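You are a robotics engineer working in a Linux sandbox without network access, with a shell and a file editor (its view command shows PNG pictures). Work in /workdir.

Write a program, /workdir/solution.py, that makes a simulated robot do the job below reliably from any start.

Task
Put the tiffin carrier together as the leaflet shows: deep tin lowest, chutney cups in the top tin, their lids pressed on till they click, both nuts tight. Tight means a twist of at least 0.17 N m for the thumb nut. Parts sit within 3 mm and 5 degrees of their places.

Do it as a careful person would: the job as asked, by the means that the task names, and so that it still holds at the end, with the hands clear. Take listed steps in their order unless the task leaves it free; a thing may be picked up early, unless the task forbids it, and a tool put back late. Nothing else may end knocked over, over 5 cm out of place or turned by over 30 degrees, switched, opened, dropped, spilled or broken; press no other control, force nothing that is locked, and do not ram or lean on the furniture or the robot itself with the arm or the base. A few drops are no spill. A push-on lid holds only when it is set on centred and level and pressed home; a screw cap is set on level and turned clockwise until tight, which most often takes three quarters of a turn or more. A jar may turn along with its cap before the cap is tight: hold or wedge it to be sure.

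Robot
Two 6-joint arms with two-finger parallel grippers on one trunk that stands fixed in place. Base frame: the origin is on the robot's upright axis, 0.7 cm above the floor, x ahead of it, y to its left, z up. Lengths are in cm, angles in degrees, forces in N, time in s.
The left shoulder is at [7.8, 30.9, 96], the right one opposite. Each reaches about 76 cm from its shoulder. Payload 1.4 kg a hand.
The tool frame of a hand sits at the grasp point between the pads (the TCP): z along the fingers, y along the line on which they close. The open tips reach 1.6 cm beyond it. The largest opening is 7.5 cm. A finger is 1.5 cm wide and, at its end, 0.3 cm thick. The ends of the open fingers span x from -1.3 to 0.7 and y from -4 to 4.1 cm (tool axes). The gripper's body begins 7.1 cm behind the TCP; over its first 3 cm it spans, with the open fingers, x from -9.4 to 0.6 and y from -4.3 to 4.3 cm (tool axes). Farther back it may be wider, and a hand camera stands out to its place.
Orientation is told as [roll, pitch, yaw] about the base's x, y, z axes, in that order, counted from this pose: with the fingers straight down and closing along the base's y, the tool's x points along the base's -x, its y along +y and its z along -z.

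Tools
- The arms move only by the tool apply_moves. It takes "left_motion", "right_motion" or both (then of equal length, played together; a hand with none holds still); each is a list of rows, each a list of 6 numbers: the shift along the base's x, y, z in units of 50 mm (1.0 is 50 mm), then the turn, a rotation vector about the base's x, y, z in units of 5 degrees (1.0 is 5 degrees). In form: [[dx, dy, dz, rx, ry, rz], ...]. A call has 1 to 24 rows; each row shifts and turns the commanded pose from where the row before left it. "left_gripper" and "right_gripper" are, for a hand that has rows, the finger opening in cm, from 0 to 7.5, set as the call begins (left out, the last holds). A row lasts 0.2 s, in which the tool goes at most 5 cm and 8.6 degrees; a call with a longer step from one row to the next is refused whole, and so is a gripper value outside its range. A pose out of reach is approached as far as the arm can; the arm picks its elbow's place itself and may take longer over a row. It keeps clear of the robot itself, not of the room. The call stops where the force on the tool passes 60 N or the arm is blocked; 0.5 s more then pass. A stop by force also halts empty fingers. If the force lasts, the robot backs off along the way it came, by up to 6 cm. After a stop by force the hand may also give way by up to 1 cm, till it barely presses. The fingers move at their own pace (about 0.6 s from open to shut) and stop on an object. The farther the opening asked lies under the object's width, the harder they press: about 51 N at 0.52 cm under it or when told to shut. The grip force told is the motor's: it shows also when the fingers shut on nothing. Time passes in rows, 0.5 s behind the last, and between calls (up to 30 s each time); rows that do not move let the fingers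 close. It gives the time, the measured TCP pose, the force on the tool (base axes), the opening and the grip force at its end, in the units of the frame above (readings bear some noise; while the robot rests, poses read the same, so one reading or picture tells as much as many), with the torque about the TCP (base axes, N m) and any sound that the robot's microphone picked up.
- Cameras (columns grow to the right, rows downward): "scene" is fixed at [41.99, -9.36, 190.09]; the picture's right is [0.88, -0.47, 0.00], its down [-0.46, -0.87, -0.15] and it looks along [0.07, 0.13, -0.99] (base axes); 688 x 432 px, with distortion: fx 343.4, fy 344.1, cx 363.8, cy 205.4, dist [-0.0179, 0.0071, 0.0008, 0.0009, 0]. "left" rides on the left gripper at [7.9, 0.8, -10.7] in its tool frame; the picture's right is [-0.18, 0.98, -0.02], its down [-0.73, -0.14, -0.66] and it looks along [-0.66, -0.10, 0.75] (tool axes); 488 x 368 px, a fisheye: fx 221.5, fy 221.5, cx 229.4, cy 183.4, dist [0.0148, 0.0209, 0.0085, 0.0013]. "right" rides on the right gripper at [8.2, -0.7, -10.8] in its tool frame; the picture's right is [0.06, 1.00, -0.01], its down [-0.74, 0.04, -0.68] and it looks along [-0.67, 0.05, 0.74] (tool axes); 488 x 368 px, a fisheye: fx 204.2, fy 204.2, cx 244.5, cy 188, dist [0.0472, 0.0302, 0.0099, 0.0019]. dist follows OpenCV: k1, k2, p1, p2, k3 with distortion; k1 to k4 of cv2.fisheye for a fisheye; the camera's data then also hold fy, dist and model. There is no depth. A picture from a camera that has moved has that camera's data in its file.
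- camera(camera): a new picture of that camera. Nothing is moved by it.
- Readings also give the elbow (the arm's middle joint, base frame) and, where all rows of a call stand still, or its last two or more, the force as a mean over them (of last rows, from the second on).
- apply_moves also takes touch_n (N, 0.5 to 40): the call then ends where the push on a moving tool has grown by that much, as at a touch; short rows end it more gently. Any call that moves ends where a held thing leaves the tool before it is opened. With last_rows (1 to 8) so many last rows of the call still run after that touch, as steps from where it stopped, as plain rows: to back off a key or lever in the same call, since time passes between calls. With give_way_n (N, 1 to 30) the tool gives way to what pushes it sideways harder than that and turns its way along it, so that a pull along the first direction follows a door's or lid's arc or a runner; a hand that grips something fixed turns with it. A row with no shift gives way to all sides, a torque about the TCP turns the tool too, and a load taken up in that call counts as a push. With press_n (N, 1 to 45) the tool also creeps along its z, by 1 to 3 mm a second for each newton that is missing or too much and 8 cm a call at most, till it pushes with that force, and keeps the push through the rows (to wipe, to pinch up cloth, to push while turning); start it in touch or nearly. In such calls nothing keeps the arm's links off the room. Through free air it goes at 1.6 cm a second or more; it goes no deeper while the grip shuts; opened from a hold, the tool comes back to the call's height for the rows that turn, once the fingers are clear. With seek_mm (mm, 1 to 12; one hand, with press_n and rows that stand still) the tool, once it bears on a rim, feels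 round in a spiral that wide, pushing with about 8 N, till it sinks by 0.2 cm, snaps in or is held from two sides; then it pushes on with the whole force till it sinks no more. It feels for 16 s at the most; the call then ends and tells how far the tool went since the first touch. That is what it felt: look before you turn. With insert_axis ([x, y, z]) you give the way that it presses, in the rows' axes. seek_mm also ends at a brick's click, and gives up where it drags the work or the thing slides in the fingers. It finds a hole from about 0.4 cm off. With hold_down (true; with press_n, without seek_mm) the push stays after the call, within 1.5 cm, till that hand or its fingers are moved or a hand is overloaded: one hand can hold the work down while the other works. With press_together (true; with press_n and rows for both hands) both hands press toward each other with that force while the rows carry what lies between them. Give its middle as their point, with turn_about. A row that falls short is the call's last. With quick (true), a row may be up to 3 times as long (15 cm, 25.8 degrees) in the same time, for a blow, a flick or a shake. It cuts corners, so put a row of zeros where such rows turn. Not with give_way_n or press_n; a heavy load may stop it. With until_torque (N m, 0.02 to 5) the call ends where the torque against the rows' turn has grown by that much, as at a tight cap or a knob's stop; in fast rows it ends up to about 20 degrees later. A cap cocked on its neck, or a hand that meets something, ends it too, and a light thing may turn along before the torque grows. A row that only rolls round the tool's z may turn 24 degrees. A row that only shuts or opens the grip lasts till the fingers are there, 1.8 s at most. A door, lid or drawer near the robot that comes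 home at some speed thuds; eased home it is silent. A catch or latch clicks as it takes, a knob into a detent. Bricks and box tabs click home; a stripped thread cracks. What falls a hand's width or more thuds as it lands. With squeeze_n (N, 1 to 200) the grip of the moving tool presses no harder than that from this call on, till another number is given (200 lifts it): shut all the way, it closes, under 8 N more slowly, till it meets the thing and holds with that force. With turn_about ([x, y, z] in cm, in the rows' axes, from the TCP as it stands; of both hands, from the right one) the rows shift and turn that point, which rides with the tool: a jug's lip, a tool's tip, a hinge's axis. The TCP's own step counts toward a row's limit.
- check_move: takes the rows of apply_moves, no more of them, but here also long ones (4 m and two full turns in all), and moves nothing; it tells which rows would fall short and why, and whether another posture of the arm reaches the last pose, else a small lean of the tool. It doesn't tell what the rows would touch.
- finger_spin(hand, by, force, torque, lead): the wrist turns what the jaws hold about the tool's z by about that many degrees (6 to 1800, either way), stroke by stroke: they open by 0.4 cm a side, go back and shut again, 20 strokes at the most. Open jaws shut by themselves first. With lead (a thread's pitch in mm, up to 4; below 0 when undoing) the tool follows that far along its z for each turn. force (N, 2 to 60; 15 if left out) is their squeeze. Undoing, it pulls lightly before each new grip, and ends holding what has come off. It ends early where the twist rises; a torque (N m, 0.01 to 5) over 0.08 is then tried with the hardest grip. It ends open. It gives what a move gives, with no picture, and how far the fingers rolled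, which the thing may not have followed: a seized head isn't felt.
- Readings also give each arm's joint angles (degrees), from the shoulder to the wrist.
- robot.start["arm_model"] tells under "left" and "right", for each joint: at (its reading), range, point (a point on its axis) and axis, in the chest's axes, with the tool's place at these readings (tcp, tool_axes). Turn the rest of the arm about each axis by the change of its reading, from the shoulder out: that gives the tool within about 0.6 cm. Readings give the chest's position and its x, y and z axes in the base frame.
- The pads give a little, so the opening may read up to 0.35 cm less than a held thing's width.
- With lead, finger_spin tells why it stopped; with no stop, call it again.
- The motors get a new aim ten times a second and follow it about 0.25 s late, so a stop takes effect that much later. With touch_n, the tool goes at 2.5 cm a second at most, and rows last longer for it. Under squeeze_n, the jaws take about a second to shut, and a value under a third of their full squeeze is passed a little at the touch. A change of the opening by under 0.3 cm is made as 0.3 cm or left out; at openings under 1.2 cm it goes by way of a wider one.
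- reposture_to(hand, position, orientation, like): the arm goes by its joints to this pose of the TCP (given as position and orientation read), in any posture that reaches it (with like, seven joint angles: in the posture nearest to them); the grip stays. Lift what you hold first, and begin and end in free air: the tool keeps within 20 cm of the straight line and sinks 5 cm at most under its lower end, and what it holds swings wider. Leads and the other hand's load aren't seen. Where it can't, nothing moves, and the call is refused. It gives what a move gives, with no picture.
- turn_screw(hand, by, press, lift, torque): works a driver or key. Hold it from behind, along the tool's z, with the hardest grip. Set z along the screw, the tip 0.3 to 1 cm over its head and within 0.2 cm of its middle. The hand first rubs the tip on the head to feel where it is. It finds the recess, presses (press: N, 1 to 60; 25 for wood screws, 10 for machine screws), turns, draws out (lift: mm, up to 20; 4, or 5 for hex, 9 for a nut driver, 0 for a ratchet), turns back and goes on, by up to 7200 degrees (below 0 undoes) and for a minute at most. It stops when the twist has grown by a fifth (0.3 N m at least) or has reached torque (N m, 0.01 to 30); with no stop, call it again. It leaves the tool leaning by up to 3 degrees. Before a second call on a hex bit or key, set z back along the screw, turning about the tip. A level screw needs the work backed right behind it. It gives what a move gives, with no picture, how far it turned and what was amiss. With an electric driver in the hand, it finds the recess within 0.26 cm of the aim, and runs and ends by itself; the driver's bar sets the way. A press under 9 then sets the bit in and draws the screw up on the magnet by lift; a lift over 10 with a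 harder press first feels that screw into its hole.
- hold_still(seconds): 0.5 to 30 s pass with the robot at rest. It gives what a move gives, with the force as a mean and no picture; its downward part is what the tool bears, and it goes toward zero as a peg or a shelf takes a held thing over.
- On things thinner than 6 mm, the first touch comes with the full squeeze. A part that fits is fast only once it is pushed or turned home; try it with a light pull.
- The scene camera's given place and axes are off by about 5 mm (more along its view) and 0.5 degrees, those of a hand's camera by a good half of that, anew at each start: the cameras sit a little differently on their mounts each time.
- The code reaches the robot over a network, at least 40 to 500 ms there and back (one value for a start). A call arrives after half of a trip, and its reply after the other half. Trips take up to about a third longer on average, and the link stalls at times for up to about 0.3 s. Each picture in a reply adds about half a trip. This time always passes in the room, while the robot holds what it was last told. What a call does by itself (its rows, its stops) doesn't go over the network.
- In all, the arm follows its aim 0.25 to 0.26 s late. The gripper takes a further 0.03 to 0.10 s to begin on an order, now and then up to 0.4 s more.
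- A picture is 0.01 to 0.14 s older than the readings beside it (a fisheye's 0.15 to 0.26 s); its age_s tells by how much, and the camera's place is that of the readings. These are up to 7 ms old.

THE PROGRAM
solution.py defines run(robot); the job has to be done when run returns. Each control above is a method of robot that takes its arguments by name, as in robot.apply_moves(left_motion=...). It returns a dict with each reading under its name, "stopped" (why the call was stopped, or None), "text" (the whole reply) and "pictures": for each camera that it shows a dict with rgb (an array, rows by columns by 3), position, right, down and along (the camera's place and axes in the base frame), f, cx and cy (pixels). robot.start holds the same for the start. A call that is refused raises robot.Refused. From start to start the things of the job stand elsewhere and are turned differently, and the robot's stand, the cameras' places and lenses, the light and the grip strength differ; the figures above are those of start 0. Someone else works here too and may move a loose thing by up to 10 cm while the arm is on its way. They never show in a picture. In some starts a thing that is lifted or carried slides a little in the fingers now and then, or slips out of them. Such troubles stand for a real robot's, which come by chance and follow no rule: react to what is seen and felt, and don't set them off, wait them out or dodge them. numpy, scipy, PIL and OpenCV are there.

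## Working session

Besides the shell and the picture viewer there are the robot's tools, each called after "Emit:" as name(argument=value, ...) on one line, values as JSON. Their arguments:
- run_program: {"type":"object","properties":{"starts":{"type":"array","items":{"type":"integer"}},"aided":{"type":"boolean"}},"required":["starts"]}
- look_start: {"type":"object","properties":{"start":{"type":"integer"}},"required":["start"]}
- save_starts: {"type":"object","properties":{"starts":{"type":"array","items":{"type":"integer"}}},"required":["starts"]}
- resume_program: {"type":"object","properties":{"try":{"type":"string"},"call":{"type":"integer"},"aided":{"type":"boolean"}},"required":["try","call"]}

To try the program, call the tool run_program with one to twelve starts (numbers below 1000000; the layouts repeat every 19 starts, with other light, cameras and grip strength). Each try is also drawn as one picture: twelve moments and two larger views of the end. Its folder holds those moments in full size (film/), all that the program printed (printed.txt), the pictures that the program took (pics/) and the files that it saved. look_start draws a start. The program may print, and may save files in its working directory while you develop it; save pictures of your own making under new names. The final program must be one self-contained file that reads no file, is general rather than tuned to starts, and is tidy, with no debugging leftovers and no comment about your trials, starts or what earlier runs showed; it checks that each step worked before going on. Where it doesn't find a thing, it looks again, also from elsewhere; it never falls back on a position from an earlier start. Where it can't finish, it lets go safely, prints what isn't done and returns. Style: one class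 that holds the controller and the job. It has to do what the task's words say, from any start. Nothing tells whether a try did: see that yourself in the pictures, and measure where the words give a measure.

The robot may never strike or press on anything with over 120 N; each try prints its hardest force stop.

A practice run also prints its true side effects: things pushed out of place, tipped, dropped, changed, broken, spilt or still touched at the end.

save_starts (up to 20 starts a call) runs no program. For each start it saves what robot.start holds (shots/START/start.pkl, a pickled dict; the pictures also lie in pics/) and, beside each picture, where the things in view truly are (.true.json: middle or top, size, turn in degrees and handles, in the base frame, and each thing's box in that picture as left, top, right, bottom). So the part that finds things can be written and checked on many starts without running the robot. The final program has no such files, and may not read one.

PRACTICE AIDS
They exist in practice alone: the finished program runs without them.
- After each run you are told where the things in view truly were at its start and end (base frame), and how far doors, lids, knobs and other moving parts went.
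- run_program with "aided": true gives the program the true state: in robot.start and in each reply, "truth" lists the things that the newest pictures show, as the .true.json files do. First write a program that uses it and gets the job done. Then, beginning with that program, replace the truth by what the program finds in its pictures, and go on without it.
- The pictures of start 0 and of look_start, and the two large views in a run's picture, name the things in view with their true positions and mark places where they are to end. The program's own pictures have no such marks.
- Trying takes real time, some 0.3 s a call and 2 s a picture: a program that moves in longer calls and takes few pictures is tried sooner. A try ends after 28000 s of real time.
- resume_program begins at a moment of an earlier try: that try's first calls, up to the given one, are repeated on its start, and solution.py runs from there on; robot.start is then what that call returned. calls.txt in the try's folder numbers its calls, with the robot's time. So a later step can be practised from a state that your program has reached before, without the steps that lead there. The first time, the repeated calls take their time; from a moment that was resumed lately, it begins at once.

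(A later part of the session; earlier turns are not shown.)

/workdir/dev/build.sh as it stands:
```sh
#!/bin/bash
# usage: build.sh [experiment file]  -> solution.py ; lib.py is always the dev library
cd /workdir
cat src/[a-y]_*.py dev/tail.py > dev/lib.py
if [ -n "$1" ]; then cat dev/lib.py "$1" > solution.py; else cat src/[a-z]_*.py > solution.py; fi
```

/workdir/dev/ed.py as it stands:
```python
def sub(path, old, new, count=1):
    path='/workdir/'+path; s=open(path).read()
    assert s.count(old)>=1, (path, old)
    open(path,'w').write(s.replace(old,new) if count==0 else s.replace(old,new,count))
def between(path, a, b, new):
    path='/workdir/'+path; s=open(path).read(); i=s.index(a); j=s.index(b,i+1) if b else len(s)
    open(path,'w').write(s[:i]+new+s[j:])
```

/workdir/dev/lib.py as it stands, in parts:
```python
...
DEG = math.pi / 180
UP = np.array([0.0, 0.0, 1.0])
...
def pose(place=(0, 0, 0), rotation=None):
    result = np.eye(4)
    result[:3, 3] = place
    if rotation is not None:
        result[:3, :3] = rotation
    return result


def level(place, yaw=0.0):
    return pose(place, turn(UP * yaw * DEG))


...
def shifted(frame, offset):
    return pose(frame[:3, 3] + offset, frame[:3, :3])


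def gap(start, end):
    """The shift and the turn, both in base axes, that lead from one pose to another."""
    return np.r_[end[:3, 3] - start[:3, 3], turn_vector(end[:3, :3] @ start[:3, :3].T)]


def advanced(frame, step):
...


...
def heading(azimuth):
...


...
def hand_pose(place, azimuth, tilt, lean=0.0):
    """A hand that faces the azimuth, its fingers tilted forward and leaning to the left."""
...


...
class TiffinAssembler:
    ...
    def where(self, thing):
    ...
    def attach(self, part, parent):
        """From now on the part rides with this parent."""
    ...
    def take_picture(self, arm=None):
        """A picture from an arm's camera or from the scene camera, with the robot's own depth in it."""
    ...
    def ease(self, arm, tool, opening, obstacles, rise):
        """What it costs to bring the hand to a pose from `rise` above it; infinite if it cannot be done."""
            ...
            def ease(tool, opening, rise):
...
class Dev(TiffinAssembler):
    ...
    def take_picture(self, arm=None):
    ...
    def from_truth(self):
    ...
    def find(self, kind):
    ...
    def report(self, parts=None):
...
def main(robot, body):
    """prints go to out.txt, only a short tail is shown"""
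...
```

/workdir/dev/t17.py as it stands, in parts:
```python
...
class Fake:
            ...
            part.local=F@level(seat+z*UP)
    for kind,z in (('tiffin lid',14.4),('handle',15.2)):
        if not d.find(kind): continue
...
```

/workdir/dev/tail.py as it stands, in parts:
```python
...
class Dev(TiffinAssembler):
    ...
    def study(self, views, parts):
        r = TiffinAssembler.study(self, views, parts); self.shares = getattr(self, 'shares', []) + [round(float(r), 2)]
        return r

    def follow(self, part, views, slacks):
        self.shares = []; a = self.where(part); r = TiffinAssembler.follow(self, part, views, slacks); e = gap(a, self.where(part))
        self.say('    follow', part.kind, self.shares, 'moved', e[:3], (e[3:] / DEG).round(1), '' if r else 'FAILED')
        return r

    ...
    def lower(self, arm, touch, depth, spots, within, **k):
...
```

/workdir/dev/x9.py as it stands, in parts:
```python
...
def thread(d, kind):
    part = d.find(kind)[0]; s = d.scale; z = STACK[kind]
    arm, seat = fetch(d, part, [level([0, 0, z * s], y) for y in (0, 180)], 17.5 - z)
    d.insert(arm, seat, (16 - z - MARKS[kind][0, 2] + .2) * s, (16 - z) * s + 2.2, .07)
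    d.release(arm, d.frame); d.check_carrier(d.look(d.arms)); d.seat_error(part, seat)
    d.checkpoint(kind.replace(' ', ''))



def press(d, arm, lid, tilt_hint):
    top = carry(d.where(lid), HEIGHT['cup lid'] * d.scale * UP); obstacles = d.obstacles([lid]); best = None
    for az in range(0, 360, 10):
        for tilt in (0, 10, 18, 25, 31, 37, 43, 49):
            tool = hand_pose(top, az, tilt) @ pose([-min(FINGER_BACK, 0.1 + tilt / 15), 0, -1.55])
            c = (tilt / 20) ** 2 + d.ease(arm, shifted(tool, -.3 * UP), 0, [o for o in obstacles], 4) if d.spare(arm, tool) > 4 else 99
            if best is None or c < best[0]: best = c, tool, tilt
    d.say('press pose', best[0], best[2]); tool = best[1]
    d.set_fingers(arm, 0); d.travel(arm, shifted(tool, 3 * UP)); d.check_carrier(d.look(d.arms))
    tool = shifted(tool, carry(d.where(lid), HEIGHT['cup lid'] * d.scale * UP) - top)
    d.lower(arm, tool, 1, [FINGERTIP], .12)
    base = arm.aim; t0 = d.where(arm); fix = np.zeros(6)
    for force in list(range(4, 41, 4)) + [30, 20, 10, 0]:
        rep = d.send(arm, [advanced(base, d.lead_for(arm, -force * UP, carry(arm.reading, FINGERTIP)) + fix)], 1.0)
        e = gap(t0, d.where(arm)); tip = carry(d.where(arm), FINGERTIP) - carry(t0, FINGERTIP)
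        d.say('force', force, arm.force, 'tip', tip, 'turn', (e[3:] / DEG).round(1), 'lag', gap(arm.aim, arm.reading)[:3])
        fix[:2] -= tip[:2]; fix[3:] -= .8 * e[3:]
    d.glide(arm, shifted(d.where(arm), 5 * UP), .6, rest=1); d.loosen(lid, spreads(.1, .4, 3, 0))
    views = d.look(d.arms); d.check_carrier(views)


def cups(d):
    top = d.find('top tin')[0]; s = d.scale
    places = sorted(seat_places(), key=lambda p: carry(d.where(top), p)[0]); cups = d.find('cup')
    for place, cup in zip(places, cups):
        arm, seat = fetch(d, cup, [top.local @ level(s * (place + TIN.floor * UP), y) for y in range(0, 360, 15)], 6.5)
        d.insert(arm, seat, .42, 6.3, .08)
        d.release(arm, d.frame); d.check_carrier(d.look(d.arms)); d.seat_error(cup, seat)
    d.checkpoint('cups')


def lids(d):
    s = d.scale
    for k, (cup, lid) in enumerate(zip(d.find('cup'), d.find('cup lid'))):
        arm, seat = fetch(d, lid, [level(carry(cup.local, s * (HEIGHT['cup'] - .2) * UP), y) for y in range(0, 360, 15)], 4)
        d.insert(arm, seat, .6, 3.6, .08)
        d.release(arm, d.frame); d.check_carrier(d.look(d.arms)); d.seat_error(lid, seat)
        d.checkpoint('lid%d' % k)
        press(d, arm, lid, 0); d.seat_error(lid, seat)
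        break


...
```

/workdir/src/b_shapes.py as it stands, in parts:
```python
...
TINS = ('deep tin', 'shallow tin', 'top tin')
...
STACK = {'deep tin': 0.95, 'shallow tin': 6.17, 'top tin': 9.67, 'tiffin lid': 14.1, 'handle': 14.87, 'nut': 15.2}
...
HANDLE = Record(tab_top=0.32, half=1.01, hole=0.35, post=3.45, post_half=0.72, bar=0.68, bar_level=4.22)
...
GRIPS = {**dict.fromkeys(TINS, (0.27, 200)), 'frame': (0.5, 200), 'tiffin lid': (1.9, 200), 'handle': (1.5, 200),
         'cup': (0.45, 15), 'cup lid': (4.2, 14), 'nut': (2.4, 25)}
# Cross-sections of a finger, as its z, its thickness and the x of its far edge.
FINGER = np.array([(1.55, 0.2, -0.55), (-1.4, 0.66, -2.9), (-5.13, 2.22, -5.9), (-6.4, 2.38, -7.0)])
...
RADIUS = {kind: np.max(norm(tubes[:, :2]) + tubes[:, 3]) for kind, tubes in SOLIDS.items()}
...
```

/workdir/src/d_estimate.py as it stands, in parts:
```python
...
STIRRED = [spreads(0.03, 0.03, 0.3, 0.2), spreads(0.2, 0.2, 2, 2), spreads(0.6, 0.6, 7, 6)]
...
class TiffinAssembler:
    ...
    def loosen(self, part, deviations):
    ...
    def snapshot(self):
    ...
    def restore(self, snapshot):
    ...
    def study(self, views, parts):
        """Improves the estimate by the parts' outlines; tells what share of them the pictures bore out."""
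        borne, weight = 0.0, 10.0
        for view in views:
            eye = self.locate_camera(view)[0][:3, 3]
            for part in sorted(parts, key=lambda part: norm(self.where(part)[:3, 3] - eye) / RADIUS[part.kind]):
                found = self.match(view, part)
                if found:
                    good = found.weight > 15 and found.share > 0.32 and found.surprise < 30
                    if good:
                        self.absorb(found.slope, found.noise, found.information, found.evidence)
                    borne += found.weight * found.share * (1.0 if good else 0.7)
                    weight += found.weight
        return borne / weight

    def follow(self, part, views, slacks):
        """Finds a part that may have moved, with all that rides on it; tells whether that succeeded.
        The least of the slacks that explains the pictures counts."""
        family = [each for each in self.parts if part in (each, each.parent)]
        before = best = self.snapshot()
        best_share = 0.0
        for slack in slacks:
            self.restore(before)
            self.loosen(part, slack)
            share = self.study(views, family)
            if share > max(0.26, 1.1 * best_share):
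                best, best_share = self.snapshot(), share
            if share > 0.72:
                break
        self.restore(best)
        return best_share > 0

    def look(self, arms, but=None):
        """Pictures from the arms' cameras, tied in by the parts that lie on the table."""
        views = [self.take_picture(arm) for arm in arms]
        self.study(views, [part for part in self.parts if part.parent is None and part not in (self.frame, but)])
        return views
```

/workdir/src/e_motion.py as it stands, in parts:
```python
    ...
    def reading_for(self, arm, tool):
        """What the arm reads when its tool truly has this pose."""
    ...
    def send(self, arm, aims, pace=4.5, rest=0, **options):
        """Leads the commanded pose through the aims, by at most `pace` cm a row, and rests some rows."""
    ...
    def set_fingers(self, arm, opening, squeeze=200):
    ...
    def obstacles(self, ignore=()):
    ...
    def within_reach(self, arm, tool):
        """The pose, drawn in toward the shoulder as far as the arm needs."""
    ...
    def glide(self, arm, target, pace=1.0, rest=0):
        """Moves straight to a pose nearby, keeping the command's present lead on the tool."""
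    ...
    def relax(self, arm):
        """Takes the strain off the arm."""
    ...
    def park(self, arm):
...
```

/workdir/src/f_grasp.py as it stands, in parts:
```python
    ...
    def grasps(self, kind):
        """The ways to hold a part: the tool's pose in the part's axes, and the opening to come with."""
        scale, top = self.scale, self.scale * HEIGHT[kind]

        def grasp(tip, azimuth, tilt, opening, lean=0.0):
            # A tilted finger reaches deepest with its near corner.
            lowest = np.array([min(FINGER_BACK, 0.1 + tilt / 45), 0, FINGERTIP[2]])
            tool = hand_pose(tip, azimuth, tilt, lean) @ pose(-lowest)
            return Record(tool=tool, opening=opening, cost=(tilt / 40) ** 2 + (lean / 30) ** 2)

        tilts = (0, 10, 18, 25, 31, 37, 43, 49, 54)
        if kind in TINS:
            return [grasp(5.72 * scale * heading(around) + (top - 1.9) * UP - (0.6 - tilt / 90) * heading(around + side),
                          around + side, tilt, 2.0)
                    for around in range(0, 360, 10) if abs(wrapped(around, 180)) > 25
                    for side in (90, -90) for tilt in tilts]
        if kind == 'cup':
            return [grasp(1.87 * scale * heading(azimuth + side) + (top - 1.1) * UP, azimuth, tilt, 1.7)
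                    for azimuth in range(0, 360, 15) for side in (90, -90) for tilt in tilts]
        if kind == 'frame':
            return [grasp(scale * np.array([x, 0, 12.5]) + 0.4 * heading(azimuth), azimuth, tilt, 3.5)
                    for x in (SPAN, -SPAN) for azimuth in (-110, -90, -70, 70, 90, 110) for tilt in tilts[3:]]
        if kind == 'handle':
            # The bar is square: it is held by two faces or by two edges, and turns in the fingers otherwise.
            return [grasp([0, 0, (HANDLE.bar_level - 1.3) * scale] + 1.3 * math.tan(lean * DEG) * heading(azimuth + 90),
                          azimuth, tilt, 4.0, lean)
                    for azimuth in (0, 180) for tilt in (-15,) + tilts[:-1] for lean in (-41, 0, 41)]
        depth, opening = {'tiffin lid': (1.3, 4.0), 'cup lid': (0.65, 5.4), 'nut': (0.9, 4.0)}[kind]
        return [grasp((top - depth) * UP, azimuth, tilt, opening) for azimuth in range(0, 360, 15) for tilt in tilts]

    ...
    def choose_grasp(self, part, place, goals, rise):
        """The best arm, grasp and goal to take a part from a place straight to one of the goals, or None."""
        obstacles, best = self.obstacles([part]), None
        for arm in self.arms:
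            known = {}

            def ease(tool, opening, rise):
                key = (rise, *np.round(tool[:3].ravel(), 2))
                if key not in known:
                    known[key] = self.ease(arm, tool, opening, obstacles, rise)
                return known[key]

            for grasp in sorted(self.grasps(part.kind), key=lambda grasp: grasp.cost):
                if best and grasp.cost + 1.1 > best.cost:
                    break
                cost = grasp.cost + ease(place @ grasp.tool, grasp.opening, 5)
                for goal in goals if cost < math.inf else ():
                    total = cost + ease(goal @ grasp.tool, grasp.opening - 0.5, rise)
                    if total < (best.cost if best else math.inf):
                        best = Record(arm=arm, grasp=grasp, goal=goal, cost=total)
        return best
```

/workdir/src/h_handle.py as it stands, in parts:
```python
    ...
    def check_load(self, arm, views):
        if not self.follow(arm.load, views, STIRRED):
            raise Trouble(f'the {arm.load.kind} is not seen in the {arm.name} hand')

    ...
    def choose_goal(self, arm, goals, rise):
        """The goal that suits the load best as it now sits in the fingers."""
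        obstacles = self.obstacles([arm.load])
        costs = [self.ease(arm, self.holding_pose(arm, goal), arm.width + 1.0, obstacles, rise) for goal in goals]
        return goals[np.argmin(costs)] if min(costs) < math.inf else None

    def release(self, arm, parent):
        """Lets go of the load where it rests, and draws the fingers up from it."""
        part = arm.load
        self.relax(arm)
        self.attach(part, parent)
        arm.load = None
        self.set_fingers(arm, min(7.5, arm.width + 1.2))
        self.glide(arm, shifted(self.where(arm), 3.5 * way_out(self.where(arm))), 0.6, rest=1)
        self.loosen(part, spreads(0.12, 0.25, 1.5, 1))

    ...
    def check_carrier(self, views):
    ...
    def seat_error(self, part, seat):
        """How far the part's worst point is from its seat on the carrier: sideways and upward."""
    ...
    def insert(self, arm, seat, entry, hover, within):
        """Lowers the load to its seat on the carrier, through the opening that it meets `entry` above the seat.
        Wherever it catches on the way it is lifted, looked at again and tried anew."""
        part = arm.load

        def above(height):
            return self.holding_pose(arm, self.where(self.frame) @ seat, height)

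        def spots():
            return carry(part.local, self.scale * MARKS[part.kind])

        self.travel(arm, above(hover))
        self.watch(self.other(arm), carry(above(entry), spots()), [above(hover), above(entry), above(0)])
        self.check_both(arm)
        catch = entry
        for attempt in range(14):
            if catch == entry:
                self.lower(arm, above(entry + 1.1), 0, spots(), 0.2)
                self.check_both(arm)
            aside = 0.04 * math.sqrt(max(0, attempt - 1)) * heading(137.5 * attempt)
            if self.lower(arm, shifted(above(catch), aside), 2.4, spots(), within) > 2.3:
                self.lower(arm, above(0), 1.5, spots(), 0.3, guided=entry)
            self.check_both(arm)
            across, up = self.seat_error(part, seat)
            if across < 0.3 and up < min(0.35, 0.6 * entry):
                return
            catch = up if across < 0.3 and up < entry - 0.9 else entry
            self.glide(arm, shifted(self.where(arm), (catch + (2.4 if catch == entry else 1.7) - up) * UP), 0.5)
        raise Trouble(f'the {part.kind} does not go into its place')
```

```bash
cd /workdir/runs/016_start10; sed -n '/^\[28\]/,/Traceback/p' out.txt | cut -c1-140; python3 ../../dev/mont.py ../../v/a.png 2 1 200,0,800,450 ov_0046.jpg ov_0047.jpg ov_0066.jpg ov_0067.jpg
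```

```text
[28]     follow cup [0.59, 0.58, 0.54] moved [ 0.23 -0.05  0.04] [ 1.3  0.4 -0. ] 
[28] cup         true [44.1, -34.8, 79.8] -109.0 2 err [-0.18 -0.18 -0.05] yaw 4.0 tilt 1.6
[34]     follow cup [0.45, 0.44, 0.44] moved [ 0.09  0.11 -0.07] [ 0.1 -0.2  0. ] 
[34]     follow frame [0.49, 0.49, 0.49] moved [-0.05  0.01 -0.  ] [-0.  0. -0.] 
[44]     lower 0.07 of 0.00 in 10 calls miss [-0.03 -0.13] lag [-0.06 -0.25  0.18]
[47]     follow cup [0.5, 0.48, 0.22] moved [ 0.01  0.02 -0.01] [ 0.4 -0.1  0. ] 
[47]     follow frame [0.47, 0.46, 0.47] moved [-0.   -0.02 -0.01] [-0.  -0.   0.1] 
[64]     lower 0.54 of 2.40 in 17 calls miss [0.15 0.18] lag [ 0.02 -0.03  1.39]
[67]     follow cup [0.33, 0.28, 0.52] moved [-0.35  0.55  1.48] [ 6.9 -8.  -0. ] 
[67]     follow frame [0.39, 0.49, 0.48] moved [ 0.28  0.15 -0.  ] [-0.  -0.  -0.5] 
[67]   seat error cup [0.72 1.41] z/s 11.88
[67] cup         true [53.6, -0.1, 85.3] -105.0 1 err [-0.62  0.42  1.39] yaw 4.7 tilt 11.4
[67] frame       true [56.4, -0.6, 81.6] -101.0 0 err [ 0.01  0.04 -0.08] yaw -0.3 tilt 0.0
[68]     lower 0.02 of 0.00 in 0 calls miss [-0.62  0.54] lag [-0.12 -0.05  0.12]
[71]     follow cup [0.41, 0.42, 0.43] moved [ 0.03 -0.05  0.  ] [-0.4 -0.4 -0.1] 
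[71]     follow frame [0.47, 0.47, 0.47] moved [0.02 0.02 0.  ] [0. 0. 0.] 
[84]     lower -1.20 of 2.40 in 13 calls miss [0.17 0.01] lag [-0.48  0.73  1.64]
[87]     follow cup [0.05, 0.12, 0.22] moved [0. 0. 0.] [0. 0. 0.] FAILED
Traceback (most recent call last):
```

View /workdir/v/a.png

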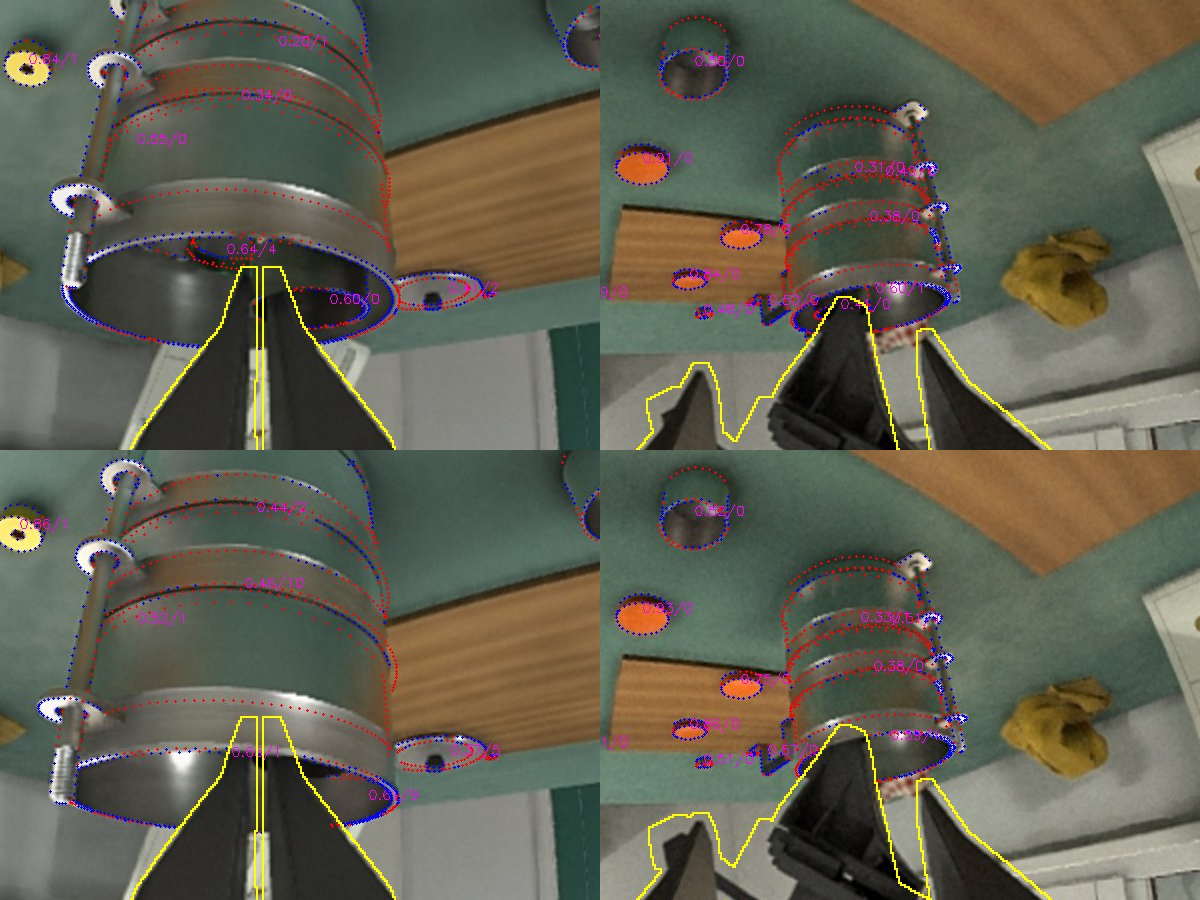

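```bash
cd /workdir/dev && cat > t24.py <<'E'
from t17 import *
class D(Dev):
    def say(s,*a): pass
def G(az,tilt,lean):
    return hand_pose([0,0,2.92]+1.3*math.tan(lean*DEG)*heading(az+90),az,tilt,lean)@pose([-min(.74,.1+tilt/45),0,-1.55])
for k in range(19):
    d=D(Fake(k)); d.from_truth(); F=d.where(d.frame); d.table=F[2,3]
    if not d.find('handle'): continue
    for kind in TINS+('tiffin lid',):
        for p in d.find(kind): p.local=F@level([0,0,STACK[kind]])
    h=d.find('handle')[0]; obs=d.obstacles([h]); out=[]
    for name,places,arms in (('pick',[d.where(h)],[d.right]),('goal',[F@level([0,0,14.87],y) for y in (0,180)],d.arms)):
        for arm in arms:
            o=[]
            for lean in (0,-35,35,-45,45):
                ok=[t for t in range(-30,56,10) if any(d.ease(arm,P@G(az,t,lean),4,obs,3)<9 for P in places for az in (0,180))]
                if ok: o.append('%d:%d..%d'%(lean,ok[0],ok[-1]))
            out.append(name[0]+arm.name[0].upper()+' '+' '.join(o))
    print(k,' | '.join(out))
E
python3 t24.py
```

```text
0 pR -35:-20..50 35:-30..50 -45:-20..50 45:-30..40 | gL  | gR 
1 pR 0:-30..50 -35:-20..50 35:-30..50 -45:-10..0 45:-30..50 | gL  | gR 
2 pR 0:-30..50 -35:-10..50 35:-30..30 -45:-10..50 45:-30..30 | gL  | gR 0:30..50
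3 pR -35:-10..40 35:-20..40 -45:-10..50 45:-30..40 | gL 0:40..50 | gR 
4 pR -35:-30..50 35:-30..50 -45:-30..50 45:-30..40 | gL  | gR 0:20..50
5 pR 0:-30..20 -35:-30..30 35:-20..20 -45:-30..30 45:-10..20 | gL 0:50..50 | gR 0:-30..50
6 pR 0:50..50 -35:0..50 35:-30..-10 -45:-10..50 45:-30..0 | gL  | gR 
7 pR -35:-30..50 35:-30..50 -45:-30..50 45:-30..50 | gL  | gR 0:30..50
8 pR 0:-10..30 -35:-30..40 35:-30..50 -45:-30..40 45:-30..50 | gL  | gR 0:40..50
9 pR -35:-20..50 35:-30..30 -45:-20..50 45:-30..30 | gL  | gR 
10 pR -35:-20..50 35:-30..40 -45:-20..50 45:-30..40 | gL  | gR 0:50..50
11 pR 0:50..50 -35:0..50 35:-30..10 -45:10..50 45:-30..0 | gL  | gR 0:40..50
12 pR -35:-10..50 35:-30..30 -45:-20..50 45:-30..30 | gL  | gR 
13 pR 0:-30..50 -35:-20..50 35:-30..10 -45:-20..50 45:-30..20 | gL 0:-30..50 | gR 0:50..50
14 pR 0:-30..50 -35:-10..50 35:-30..0 -45:-10..50 45:-30..0 | gL 0:40..50 | gR 
15 pR 0:-30..50 -35:-20..50 35:-30..40 -45:-20..50 45:-30..40 | gL  | gR 0:-30..50
16 pR -35:-20..50 35:-30..40 -45:-20..50 45:-30..40 | gL 0:-30..50 | gR 
17 pR -35:-10..50 35:-30..0 -45:-10..50 45:-30..10 | gL  | gR 
18 pR 0:-30..50 -35:-20..50 35:-30..-10 -45:-20..50 45:-30..-10 | gL 0:-30..50 | gR 
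```

```bash
cd /workdir/dev && python3 - <<'E'
from ed import *
between('src/f_grasp.py',"            return [grasp([0, 0, (HANDLE","                    for azimuth in (0, 180)","""            return [grasp((HANDLE.bar_level * scale - math.cos(lean * DEG)) * UP + math.sin(lean * DEG) * heading(azimuth + 90),
                          azimuth, tilt, 4.0, lean)
""")
sub('src/f_grasp.py',"ease(goal @ grasp.tool, grasp.opening - 0.5, rise)","ease(goal @ grasp.tool, GRIPS[part.kind][0] + RELEASE, rise)")
sub('src/h_handle.py',"arm.width + 1.0, obstacles","arm.width + RELEASE, obstacles")
sub('src/h_handle.py',"min(7.5, arm.width + 1.2)","max(1.3, arm.width + RELEASE)")
sub('src/b_shapes.py',"# Cross-sections of a finger","RELEASE = 0.8  # by how much the fingers open to let go\n# Cross-sections of a finger")
E
cd ..; dev/build.sh; cd dev; sed -i 's/return hand_pose(\[0,0,2.92\].*heading(az+90),az/return hand_pose((4.22-math.cos(lean*DEG))*UP+math.sin(lean*DEG)*heading(az+90),az/; s/G(az,t,lean),4,obs/G(az,t,lean),4 if name=="pick" else 2.4,obs/; s/(0,-35,35,-45,45)/(0,-41,41)/' t24.py; python3 t24.py
```

```text
0 pR -41:-20..50 41:-30..50 | gL -41:-30..10 41:10..50 | gR -41:10..50
1 pR 0:-30..50 -41:-20..0 41:-30..50 | gL -41:-30..-30 41:30..50 | gR -41:-20..50 41:-30..10
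2 pR 0:-30..50 -41:-10..50 41:-30..30 | gL -41:-30..10 41:-20..50 | gR 0:30..50 -41:-10..50
3 pR -41:-10..50 41:-30..40 | gL 0:40..50 41:0..50 | gR -41:-10..50 41:-30..10
4 pR -41:-30..50 41:-30..40 | gL -41:-30..30 41:-30..50 | gR 0:20..50 -41:0..50 41:50..50
5 pR 0:-30..20 -41:-30..30 41:-20..20 | gL 0:50..50 41:10..50 | gR 0:-30..50 -41:-30..50 41:-30..10
6 pR 0:50..50 -41:-10..50 41:-30..-10 | gL -41:-30..10 41:-20..50 | gR -41:20..50 41:-30..-30
7 pR -41:-30..50 41:-30..50 | gL -41:-30..10 41:10..50 | gR 0:30..50 -41:0..50
8 pR 0:-10..30 -41:-30..40 41:-30..50 | gL -41:-30..40 41:-20..50 | gR 0:40..50 -41:10..50
9 pR -41:-20..50 41:-30..30 | gL 41:30..50 | gR -41:10..50 41:-30..10
10 pR -41:-20..50 41:-30..40 | gL -41:-30..20 41:-10..50 | gR 0:50..50 -41:10..50
11 pR 0:50..50 -41:0..50 41:-30..10 | gL -41:-30..40 41:-30..50 | gR 0:40..50 -41:20..50
12 pR -41:-20..50 41:-30..30 | gL -41:-30..-20 41:10..50 | gR -41:10..50 41:-30..10
13 pR 0:-30..50 -41:-20..50 41:-30..20 | gL 0:-30..50 -41:-30..-10 41:-20..50 | gR 0:50..50 -41:0..50 41:-30..-30
14 pR 0:-30..50 -41:-10..50 41:-30..0 | gL 0:40..50 41:20..50 | gR -41:-30..50 41:-30..30
15 pR 0:-30..50 -41:-20..50 41:-30..40 | gL 41:10..50 | gR 0:-30..50 -41:-30..50 41:-30..0
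16 pR -41:-30..50 41:-30..20 | gL 0:-30..50 -41:-30..10 41:-30..50 | gR -41:30..50
17 pR -41:-10..50 41:-30..10 | gL 41:20..50 | gR -41:0..50 41:-30..20
18 pR 0:-30..50 -41:-20..50 41:-30..-10 | gL 0:-30..50 -41:-30..0 41:-20..50 | gR -41:10..50 41:-30..-30
```

```bash
cd /workdir/dev && python3 - <<'E'
from ed import *
sub('src/d_estimate.py','''"""Improves the estimate by the parts' outlines; tells what share of them the pictures bore out."""''','''"""Improves the estimate by the parts' outlines. Tells what share of them the pictures bore out,
        and how much of them there was to be seen."""''')
sub('src/d_estimate.py',"        return borne / weight\n","        return borne / weight, weight - 10\n")
between('src/d_estimate.py','    def follow(self','    def look(','''    def follow(self, part, views, slacks):
        """Finds a part that may have moved, with all that rides on it. The least of the slacks that explains
        the pictures counts. Returns whether it was found, or None if it is out of sight."""
        family = [each for each in self.parts if part in (each, each.parent)]
        before = best = self.snapshot()
        best_share = 0.0
        for slack in slacks:
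            self.restore(before)
            self.loosen(part, slack)
            share, weight = self.study(views, family)
            if weight < 20 and slack is slacks[0]:
                return None
            if share > max(0.26, 1.1 * best_share + 3 / (weight + 1)):
                best, best_share = self.snapshot(), share
            if share > 0.72:
                break
        self.restore(best)
        return best_share > 0

''')
sub('dev/tail.py',"[round(float(r), 2)]","['%.2f/%d' % r]")
sub('dev/tail.py',"self.say('    follow', part.kind, self.shares,","self.say('    follow', part.kind, *self.shares,")
sub('dev/tail.py',"'' if r else 'FAILED')","'' if r else 'HIDDEN' if r is None else 'FAILED')")
sub('src/h_handle.py',"        if not self.follow(arm.load, views, STIRRED):","        if self.follow(arm.load, views, STIRRED) is False:")
between('src/h_handle.py',"            if self.lower(arm, shifted(above(catch)","            across, up = self","""            if self.lower(arm, shifted(above(catch), aside), min(2.4, catch + 0.15), spots(), within) > 2.3:
                self.lower(arm, above(0), 0.15, spots(), 0.3, guided=entry)
            views = self.look(self.arms)
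            self.check_carrier(views)
            self.follow(part, views, STIRRED if RADIUS[part.kind] > 5 else STIRRED[:2])
""")
s=open('xb.py').read()
s=s.replace("d.release(arm, d.frame); d.check_carrier(d.look(d.arms)); d.seat_error(part, seat)","d.release(arm, d.frame); inspect(d, arm, part, seat)")
s+='''def inspect(d, arm, part, seat):
    d.glide(arm, d.within_reach(arm, shifted(d.where(arm), 3 * UP)), 1.5)
    views = d.look(d.arms); d.check_carrier(views); d.follow(part, views, STIRRED); d.seat_error(part, seat)


'''
open('xb.py','w').write(s)
t=open('x9.py').read(); t=t[t.index('def press'):]
t=t.replace("d.check_carrier(d.look(d.arms)); d.seat_error(cup, seat)","inspect(d, arm, cup, seat)").replace("d.check_carrier(d.look(d.arms)); d.seat_error(lid, seat)","inspect(d, arm, lid, seat)").replace("HEIGHT['cup'] - .2","HEIGHT['cup'] - .5").replace("d.insert(arm, seat, .6, 3.6, .08)","d.insert(arm, seat, .9, 3.9, .08)")
open('x9.py','w').write(s+t)
E
cd ..; dev/build.sh dev/x9.py
```

```text
(no output)
```

Emit:
resume_program(try="011_start10", call=323, aided=true)

```text
start 10: the program ran to its end; ended at 625 s after 360 calls; force stops 0; side effects: none; picture: runs/018_start10/film.png
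truly, at the start (base frame, cm): tiffin frame middle [55.7, -0.4, 81.6], turned -103.0 degrees; deep tiffin tin middle [44.7, 32.2, 77.4], turned -3.0 degrees; shallow tiffin tin middle [42.6, 18.3, 76.5], turned 150.0 degrees; top tiffin tin middle [60.2, 18.3, 77.1], turned -45.0 degrees; tiffin lid middle [60.1, 34.5, 75.9], turned 144.0 degrees; tiffin handle middle [62.8, -26.8, 77.1], turned 88.0 degrees; chutney cup middle [44.0, -34.9, 76.2], turned -105.0 degrees; chutney cup middle [41.6, 4.8, 75.4], turned 60.0 degrees; chutney cup middle [37.8, -30.8, 75.4], turned 80.0 degrees; cup lid middle [53.0, -14.8, 75.1], turned -52.0 degrees; cup lid middle [51.0, -26.6, 75.1], turned 67.0 degrees; cup lid middle [41.3, -7.3, 74.3], turned -71.0 degrees; thumb nut middle [56.8, -39.1, 74.6], turned 124.0 degrees; thumb nut middle [64.4, -7.7, 74.6], turned 17.0 degrees; cup board middle [53.5, -24.0, 74.3], turned -87.0 degrees; tin board middle [52.8, 25.7, 74.3], turned -90.0 degrees
truly, at the end (base frame, cm): tiffin frame middle [55.9, -0.4, 81.6], turned -102.0 degrees; deep tiffin tin middle [56.0, -0.5, 77.5], turned -102.0 degrees; shallow tiffin tin middle [55.9, -0.4, 81.7], turned 78.0 degrees; top tiffin tin middle [55.9, -0.3, 85.6], turned -102.0 degrees; tiffin lid middle [60.1, 34.5, 75.9], turned 144.0 degrees; tiffin handle middle [62.8, -26.8, 77.1], turned 88.0 degrees; chutney cup middle [53.0, 0.3, 85.3], turned -107.0 degrees; chutney cup middle [56.8, -3.2, 85.3], turned 92.0 degrees; chutney cup middle [56.4, 2.7, 85.9], turned 179.0 degrees; cup lid middle [51.0, -26.6, 75.1], turned 67.0 degrees; cup lid middle [41.3, -7.3, 74.3], turned -71.0 degrees; thumb nut middle [56.8, -39.1, 74.6], turned 124.0 degrees; thumb nut middle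 [64.4, -7.7, 74.6], turned 17.0 degrees; tin board middle [52.8, 25.7, 74.3], turned -90.0 degrees; cup board middle [53.5, -24.0, 74.3], turned -87.0 degrees; tiffin leaflet middle [88.3, 37.3, 87.2], turned -92.0 degrees
 15)], 4)
                ~~~~~^^^^^^^^^^^^^^^^^^^^^^^^^^^^^^^^^^^^^^^^^^^^^^^^^^^^^^^^^^^^^^^^^^^^^^^^^^^^^^^^^^^^^^^^^^^^^^^^^^^
  File "solution.py", line 1439, in fetch
    d.pick(part, plan); d.report([part])
    ~~~~~~^^^^^^^^^^^^
  File "solution.py", line 1184, in pick
    arm = plan.arm
          ^^^^^^^^
AttributeError: 'NoneType' object has no attribute 'arm'
[360] real 396 s, cpu 28 s
```

Emit:
resume_program(try="011_start10", call=397, aided=true)

```text
start 10: the program ran to its end; ended at 566 s after 210 calls; force stops 0; side effects: tf nut0 is still touched; picture: runs/019_start10/film.png
truly, at the start (base frame, cm): tiffin frame middle [55.7, -0.4, 81.6], turned -103.0 degrees; deep tiffin tin middle [44.7, 32.2, 77.4], turned -3.0 degrees; shallow tiffin tin middle [42.6, 18.3, 76.5], turned 150.0 degrees; top tiffin tin middle [60.2, 18.3, 77.1], turned -45.0 degrees; tiffin lid middle [60.1, 34.5, 75.9], turned 144.0 degrees; tiffin handle middle [62.8, -26.8, 77.1], turned 88.0 degrees; chutney cup middle [44.0, -34.9, 76.2], turned -105.0 degrees; chutney cup middle [41.6, 4.8, 75.4], turned 60.0 degrees; chutney cup middle [37.8, -30.8, 75.4], turned 80.0 degrees; cup lid middle [53.0, -14.8, 75.1], turned -52.0 degrees; cup lid middle [51.0, -26.6, 75.1], turned 67.0 degrees; cup lid middle [41.3, -7.3, 74.3], turned -71.0 degrees; thumb nut middle [56.8, -39.1, 74.6], turned 124.0 degrees; thumb nut middle [64.4, -7.7, 74.6], turned 17.0 degrees; cup board middle [53.5, -24.0, 74.3], turned -87.0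 degrees; tin board middle [52.8, 25.7, 74.3], turned -90.0 degrees
truly, at the end (base frame, cm): tiffin frame middle [56.3, -0.9, 81.6], turned -100.0 degrees; deep tiffin tin middle [56.3, -0.9, 77.5], turned -100.0 degrees; shallow tiffin tin middle [56.4, -0.9, 81.7], turned 80.0 degrees; top tiffin tin middle [56.3, -1.0, 85.6], turned -100.0 degrees; tiffin lid middle [56.3, -1.0, 88.6], turned 80.0 degrees; tiffin handle middle [56.4, -0.9, 90.6], turned 80.0 degrees; chutney cup middle [44.0, -34.9, 76.2], turned -105.0 degrees; chutney cup middle [41.6, 4.8, 75.4], turned 60.0 degrees; chutney cup middle [37.8, -30.8, 75.4], turned 80.0 degrees; cup lid middle [53.0, -14.8, 75.1], turned -52.0 degrees; cup lid middle [51.0, -26.6, 75.1], turned 67.0 degrees; cup lid middle [41.3, -7.3, 74.3], turned -71.0 degrees; thumb nut middle [55.2, -7.4, 89.6], turned -175.0 degrees; thumb nut middle [64.4, -7.7, 74.6], turned 17.0 degrees; cup board middle [53.5, -24.0, 74.3], turned -87.0 degrees; tin board middle [52.8, 25.7, 74.3], turned -90.0 degrees
 moved [-0.   -0.02  0.  ] [-0.  -0.   0.1] 
[209]     follow nut 0.55/41 0.56/41 moved [-0.  0.  0.] [-0.   0.1  0. ] 
[209]   seat error nut [ 0.17 -0.01] z/s 15.68
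[209] nut         true [55.2, -7.4, 89.6] -175.0 0 err [ 0.01  0.22 -0.04] yaw 0.1 tilt 0.2
[209] frame       true [56.3, -0.9, 81.6] -100.0 0 err [ 0.07  0.09 -0.04] yaw -0.1 tilt 0.1
[210] CHECKPOINT nut
[210] real 227 s, cpu 14 s
```

```bash
cd /workdir/runs && for r in 018 019; do grep -v "frame  \|follow.*[^D]$\|of 0.00\|^  " ${r}_start10/out.txt | cut -c1-150 | tail -60; done
```

```text
[0] resumed /workdir/runs/011_start10/cp_toptin.pkl 0.04576491222541866
[0] plan cup right cost 2.3 tilt 37 0.4s
[26]   shut 0.56 17.0
[29] cup         true [44.0, -34.8, 79.7] -109.0 1 err [-0.11 -0.12  0.01] yaw 4.0 tilt 1.2
[60]     lower 0.54 of 0.57 in 11 calls miss [-0.13  0.13] lag [-0.18 -0.1   0.51]
[63]   seat error cup [ 0.15 -0.05] z/s 10.36
[63] cup         true [53.3, -0.1, 85.3] -105.0 1 err [-0.04 -0.04 -0.04] yaw 4.3 tilt 0.3
[70]   seat error cup [0.31 0.08] z/s 10.50
[70] cup         true [53.3, -0.1, 85.3] -105.0 0 err [-0.15 -0.19  0.09] yaw 4.2 tilt 0.8
[70] plan cup left cost 2.6 tilt 43 0.5s
[96]   shut 0.59 16.6
[99] cup         true [41.4, 5.0, 78.8] 61.0 2 err [ 0.    0.06 -0.07] yaw -1.1 tilt 0.9
[136]     lower 0.49 of 0.57 in 18 calls miss [ 0.16 -0.17] lag [ 0.48 -0.42  1.16]
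[139]   seat error cup [0.37 0.04] z/s 10.40
[139] cup         true [57.1, -3.6, 85.3] 95.0 2 err [ 0.09 -0.03 -0.  ] yaw -1.6 tilt 0.8
[154]     lower -0.67 of 0.57 in 11 calls miss [ 0.12 -0.06] lag [ 0.21 -0.28  0.59]
[157]   seat error cup [0.17 1.12] z/s 11.54
[157] cup         true [56.8, -3.4, 85.5] 94.0 10 err [ 0.06 -0.06  0.88] yaw -1.3 tilt 0.4
[169]     lower -0.81 of 0.57 in 8 calls miss [ 0.24 -0.08] lag [ 0.08 -0.18  0.47]
[172]   seat error cup [0.27 1.22] z/s 11.64
[172] cup         true [57.0, -3.3, 85.8] 94.0 11 err [ 0.01 -0.11  0.68] yaw -1.2 tilt 0.7
[187]     lower -0.44 of 0.57 in 11 calls miss [ 0.27 -0.03] lag [ 0.14 -0.06  0.59]
[190]   seat error cup [0.24 0.84] z/s 11.24
[190] cup         true [56.9, -3.4, 85.6] 94.0 13 err [0.07 0.07 0.5 ] yaw -1.5 tilt 0.9
[204]     lower -0.26 of 0.57 in 10 calls miss [ 0.18 -0.1 ] lag [ 0.08 -0.01  0.26]
[207]   seat error cup [0.2  0.75] z/s 11.14
[207] cup         true [56.9, -3.4, 85.6] 94.0 13 err [0.02 0.04 0.41] yaw -1.1 tilt 0.8
[224]     lower 0.31 of 0.57 in 13 calls miss [ 0.23 -0.17] lag [ 0.07 -0.01  0.24]
[227]   seat error cup [0.32 0.19] z/s 10.56
[227] cup         true [56.9, -3.5, 85.7] 94.0 15 err [ 0.09 -0.03 -0.24] yaw -1.5 tilt 1.1
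[245]     lower 0.59 of 0.57 in 14 calls miss [ 0.05 -0.07] lag [-0.03  0.02  0.06]
[248]   seat error cup [ 0.07 -0.12] z/s 10.24
[248] cup         true [56.6, -3.3, 86.1] 93.0 16 err [ 0.17  0.05 -0.95] yaw -0.4 tilt 0.3
[255]   seat error cup [ 0.23 -0.04] z/s 10.32
[255] cup         true [56.8, -3.4, 85.3] 92.0 0 err [ 0.09  0.01 -0.08] yaw -0.7 tilt 0.3
[255] plan cup right cost 3.1 tilt 43 0.4s
[281]   shut 0.53 16.8
[284] cup         true [37.5, -30.7, 79.0] 80.0 1 err [ 0.09 -0.17 -0.01] yaw -0.1 tilt 1.7
[318]     lower 0.54 of 0.57 in 15 calls miss [0.38 0.09] lag [0.49 0.12 1.22]
[321]     follow cup 0.18/70 0.11/57 moved [0. 0. 0.] [0. 0. 0.] FAILED
[321]   seat error cup [0.4 0. ] z/s 10.37
[321] cup         true [58.0, 1.6, 85.3] -177.0 1 err [ 0.04  0.1  -0.03] yaw -0.5 tilt 1.0
[332]     lower -1.33 of 0.57 in 7 calls miss [0.26 0.15] lag [ 0.25 -0.13  0.48]
[335]   seat error cup [0.37 1.2 ] z/s 11.61
[335] cup         true [56.7, 2.5, 86.2] -178.0 9 err [ 1.39 -0.99  0.27] yaw 0.1 tilt 1.1
[349]     lower 0.29 of 0.57 in 10 calls miss [0.27 0.06] lag [ 0.2  -0.23  0.46]
[352]   seat error cup [0.19 0.15] z/s 10.52
[352] cup         true [56.3, 2.6, 86.3] -178.0 15 err [ 1.54 -0.9  -0.88] yaw 0.6 tilt 0.5
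[359]   seat error cup [1.64 0.59] z/s 10.99
[359] cup         true [56.4, 2.7, 85.9] 179.0 0 err [-0.06  0.11 -0.03] yaw 4.3 tilt 0.2
[360] CHECKPOINT cups
[360] plan cup lid None 0.4s
Traceback (most recent call last):
AttributeError: 'NoneType' object has no attribute 'arm'
[360] real 396 s, cpu 28 s
[0] resumed /workdir/runs/011_start10/cp_tiffinlid.pkl 0.07728656901082132
[0] plan handle right cost 3.8 tilt 41 0.0s
[27]   shut 1.74 53.9
[30] handle      true [62.2, -26.8, 79.7] 89.0 1 err [ 0.05 -0.04 -0.04] yaw -0.7 tilt 1.4
[57]     lower -0.11 of 1.12 in 16 calls miss [0.36 0.09 0.31 0.09] lag [0.07 0.12 0.48]
[60]   seat error handle [0.43 1.17] z/s 16.04
[60] handle      true [56.6, -0.9, 91.7] 80.0 1 err [-0.04  0.21 -0.1 ] yaw -0.6 tilt 1.2
[84]     lower -0.05 of 1.12 in 16 calls miss [0.3  0.01 0.29 0.02] lag [ 0.4  -0.05  1.16]
[87]   seat error handle [0.36 1.04] z/s 15.97
[87] handle      true [56.5, -0.9, 91.6] 80.0 1 err [-0.01  0.23 -0.06] yaw -0.5 tilt 1.2
[107]     lower -0.18 of 1.12 in 16 calls miss [0.36 0.22 0.37 0.22] lag [0.1  0.22 0.62]
[110]   seat error handle [0.48 1.19] z/s 16.06
[110] handle      true [56.6, -0.8, 91.7] 80.0 1 err [-0.01  0.17 -0.08] yaw -0.8 tilt 1.6
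[135]     lower 0.95 of 1.12 in 17 calls miss [ 0.24 -0.05  0.19 -0.04] lag [-0.05 -0.03  1.16]
[138]   seat error handle [ 0.15 -0.  ] z/s 14.88
[138] handle      true [56.4, -0.9, 90.6] 80.0 1 err [ 0.01  0.2  -0.1 ] yaw -1.0 tilt 0.9
[145]   seat error handle [0.08 0.11] z/s 14.90
[145] handle      true [56.4, -0.9, 90.6] 80.0 0 err [-0.04  0.26 -0.08] yaw -0.4 tilt 0.9
[146] CHECKPOINT handle
[146] plan nut right cost 2.3 tilt 30 0.2s
[171]   shut 2.24 20.9
[174] nut         true [56.5, -39.1, 77.7] 124.0 1 err [ 0.13 -0.12 -0.02] yaw -0.0 tilt 0.6
[206]     lower 0.65 of 0.75 in 16 calls miss [-0.    0.15] lag [-0.04  0.03  0.75]
[209]   seat error nut [ 0.17 -0.01] z/s 15.68
[209] nut         true [55.2, -7.4, 89.6] -175.0 0 err [ 0.01  0.22 -0.04] yaw 0.1 tilt 0.2
[210] CHECKPOINT nut
[210] real 227 s, cpu 14 s
```

```bash
cd /workdir/dev && tail -2 ../runs/019_start10/calls.txt; head -2 ../runs/019_start10/calls.txt; cat xb.py > x11.py; cat >> x11.py <<'E'
def about(tool, centre, angle):
    return level(centre, angle) @ pose(-centre) @ tool


def body(d):
    arm = d.right; nut = arm.load; centre = d.where(nut)[:3, 3]; tool0 = d.where(arm); obstacles = d.obstacles([nut])
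    ok = [a for a in range(-180, 180, 5) if d.ease(arm, about(tool0, centre, a), 3.3, obstacles, 0) < 4]
    d.say('range', ok)
    lo, hi = min(ok), max(ok); now = 0; z0 = tool0[2, 3]
    d.park(d.left)
    def truth():
        d.take_picture(arm); d.report([nut, d.frame])
    for stroke in range(9):
        lead = gap(d.where(arm), arm.aim)
        while now > lo:
            nxt = max(lo, now - 24)
            aims = [shifted(d.reading_for(arm, about(tool0, centre, a)), -.6 * UP) for a in np.linspace(now, nxt, 4)[1:]]
            d.send(arm, aims); now = nxt
            e = gap(about(tool0, centre, now), d.where(arm))
            d.say(stroke, now, 'off', e[:3], (e[3:] / DEG).round(1), 'M', arm.moment, 'F', arm.force, arm.width)
        truth()
        d.relax(arm); d.set_fingers(arm, 3.4)
        d.send(arm, [shifted(d.reading_for(arm, about(tool0, centre, a)), .1 * UP) for a in np.arange(lo, hi + 1, 5)], rest=1); now = hi
        arm.load = None; d.attach(nut, d.frame); views = d.look([arm]); d.check_carrier(views); d.follow(nut, views, STIRRED); d.report([nut])
        tool0 = shifted(tool0, d.where(nut)[:3, 3] - centre); centre = d.where(nut)[:3, 3]
        for _ in range(3): d.send(arm, [advanced(arm.aim, .6 * gap(d.where(arm), about(tool0, centre, now)))])
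        d.set_fingers(arm, 0, 20)


def run(robot):
    main(robot, body)
E
cd ..; dev/build.sh dev/x11.py
```

```text
606 564.7 s camera
607 566.1 s apply_moves
1 0.2 s camera
2 0.4 s camera
```

```bash
cd /workdir && tail -32 solution.py | head -8 && ls runs | tail -4
```

```text
def about(tool, centre, angle):
    return level(centre, angle) @ pose(-centre) @ tool


def body(d):
    arm = d.right; nut = arm.load; centre = d.where(nut)[:3, 3]; tool0 = d.where(arm); obstacles = d.obstacles([nut])
    ok = [a for a in range(-180, 180, 5) if d.ease(arm, about(tool0, centre, a), 3.3, obstacles, 0) < 4]
016_start10
017_start10
018_start10
019_start10
```

Emit:
resume_program(try="019_start10", call=607, aided=true)

```text
start 10: the program ran to its end; ended at 754 s after 136 calls; force stops 0; side effects: tf nut0 is still touched; picture: runs/020_start10/film.png
truly, at the start (base frame, cm): tiffin frame middle [55.7, -0.4, 81.6], turned -103.0 degrees; deep tiffin tin middle [44.7, 32.2, 77.4], turned -3.0 degrees; shallow tiffin tin middle [42.6, 18.3, 76.5], turned 150.0 degrees; top tiffin tin middle [60.2, 18.3, 77.1], turned -45.0 degrees; tiffin lid middle [60.1, 34.5, 75.9], turned 144.0 degrees; tiffin handle middle [62.8, -26.8, 77.1], turned 88.0 degrees; chutney cup middle [44.0, -34.9, 76.2], turned -105.0 degrees; chutney cup middle [41.6, 4.8, 75.4], turned 60.0 degrees; chutney cup middle [37.8, -30.8, 75.4], turned 80.0 degrees; cup lid middle [53.0, -14.8, 75.1], turned -52.0 degrees; cup lid middle [51.0, -26.6, 75.1], turned 67.0 degrees; cup lid middle [41.3, -7.3, 74.3], turned -71.0 degrees; thumb nut middle [56.8, -39.1, 74.6], turned 124.0 degrees; thumb nut middle [64.4, -7.7, 74.6], turned 17.0 degrees; cup board middle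 [53.5, -24.0, 74.3], turned -87.0 degrees; tin board middle [52.8, 25.7, 74.3], turned -90.0 degrees
truly, at the end (base frame, cm): tiffin frame middle [56.6, -1.5, 81.6], turned -99.0 degrees; deep tiffin tin middle [56.6, -1.5, 77.5], turned -99.0 degrees; shallow tiffin tin middle [56.6, -1.5, 81.7], turned 81.0 degrees; top tiffin tin middle [56.6, -1.5, 85.6], turned -99.0 degrees; tiffin lid middle [56.6, -1.5, 88.6], turned 81.0 degrees; tiffin handle middle [56.6, -1.4, 90.6], turned 81.0 degrees; chutney cup middle [44.0, -34.9, 76.2], turned -105.0 degrees; chutney cup middle [41.6, 4.8, 75.4], turned 60.0 degrees; chutney cup middle [37.8, -30.8, 75.4], turned 80.0 degrees; cup lid middle [53.0, -14.8, 75.1], turned -52.0 degrees; cup lid middle [51.0, -26.6, 75.1], turned 67.0 degrees; cup lid middle [41.3, -7.3, 74.3], turned -71.0 degrees; thumb nut middle [55.5, -8.0, 89.4], turned 75.0 degrees; thumb nut middle [64.4, -7.7, 74.6], turned 17.0 degrees; cup board middle [53.5, -24.0, 74.3], turned -87.0 degrees; tin board middle [52.8, 25.7, 74.3], turned -90.0 degrees
   true [56.6, -1.5, 81.6] -99.0 0 err [-0.04  0.35 -0.03] yaw -0.7 tilt 0.1
[132]     follow frame 0.39/967 0.40/964 0.40/965 moved [ 0.04 -0.08  0.  ] [-0.  -0.   0.2] 
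[132]     follow nut 0.54/70 0.53/70 0.50/67 moved [ 0.   -0.02  0.  ] [-0.1 -0.1  0. ] 
[132] nut         true [55.6, -8.0, 89.4] 75.0 0 err [-0.26 -0.26  0.18] yaw -49.3 tilt 1.4
[136]   shut 2.3 16.0
[136] real 301 s, cpu 6 s
```

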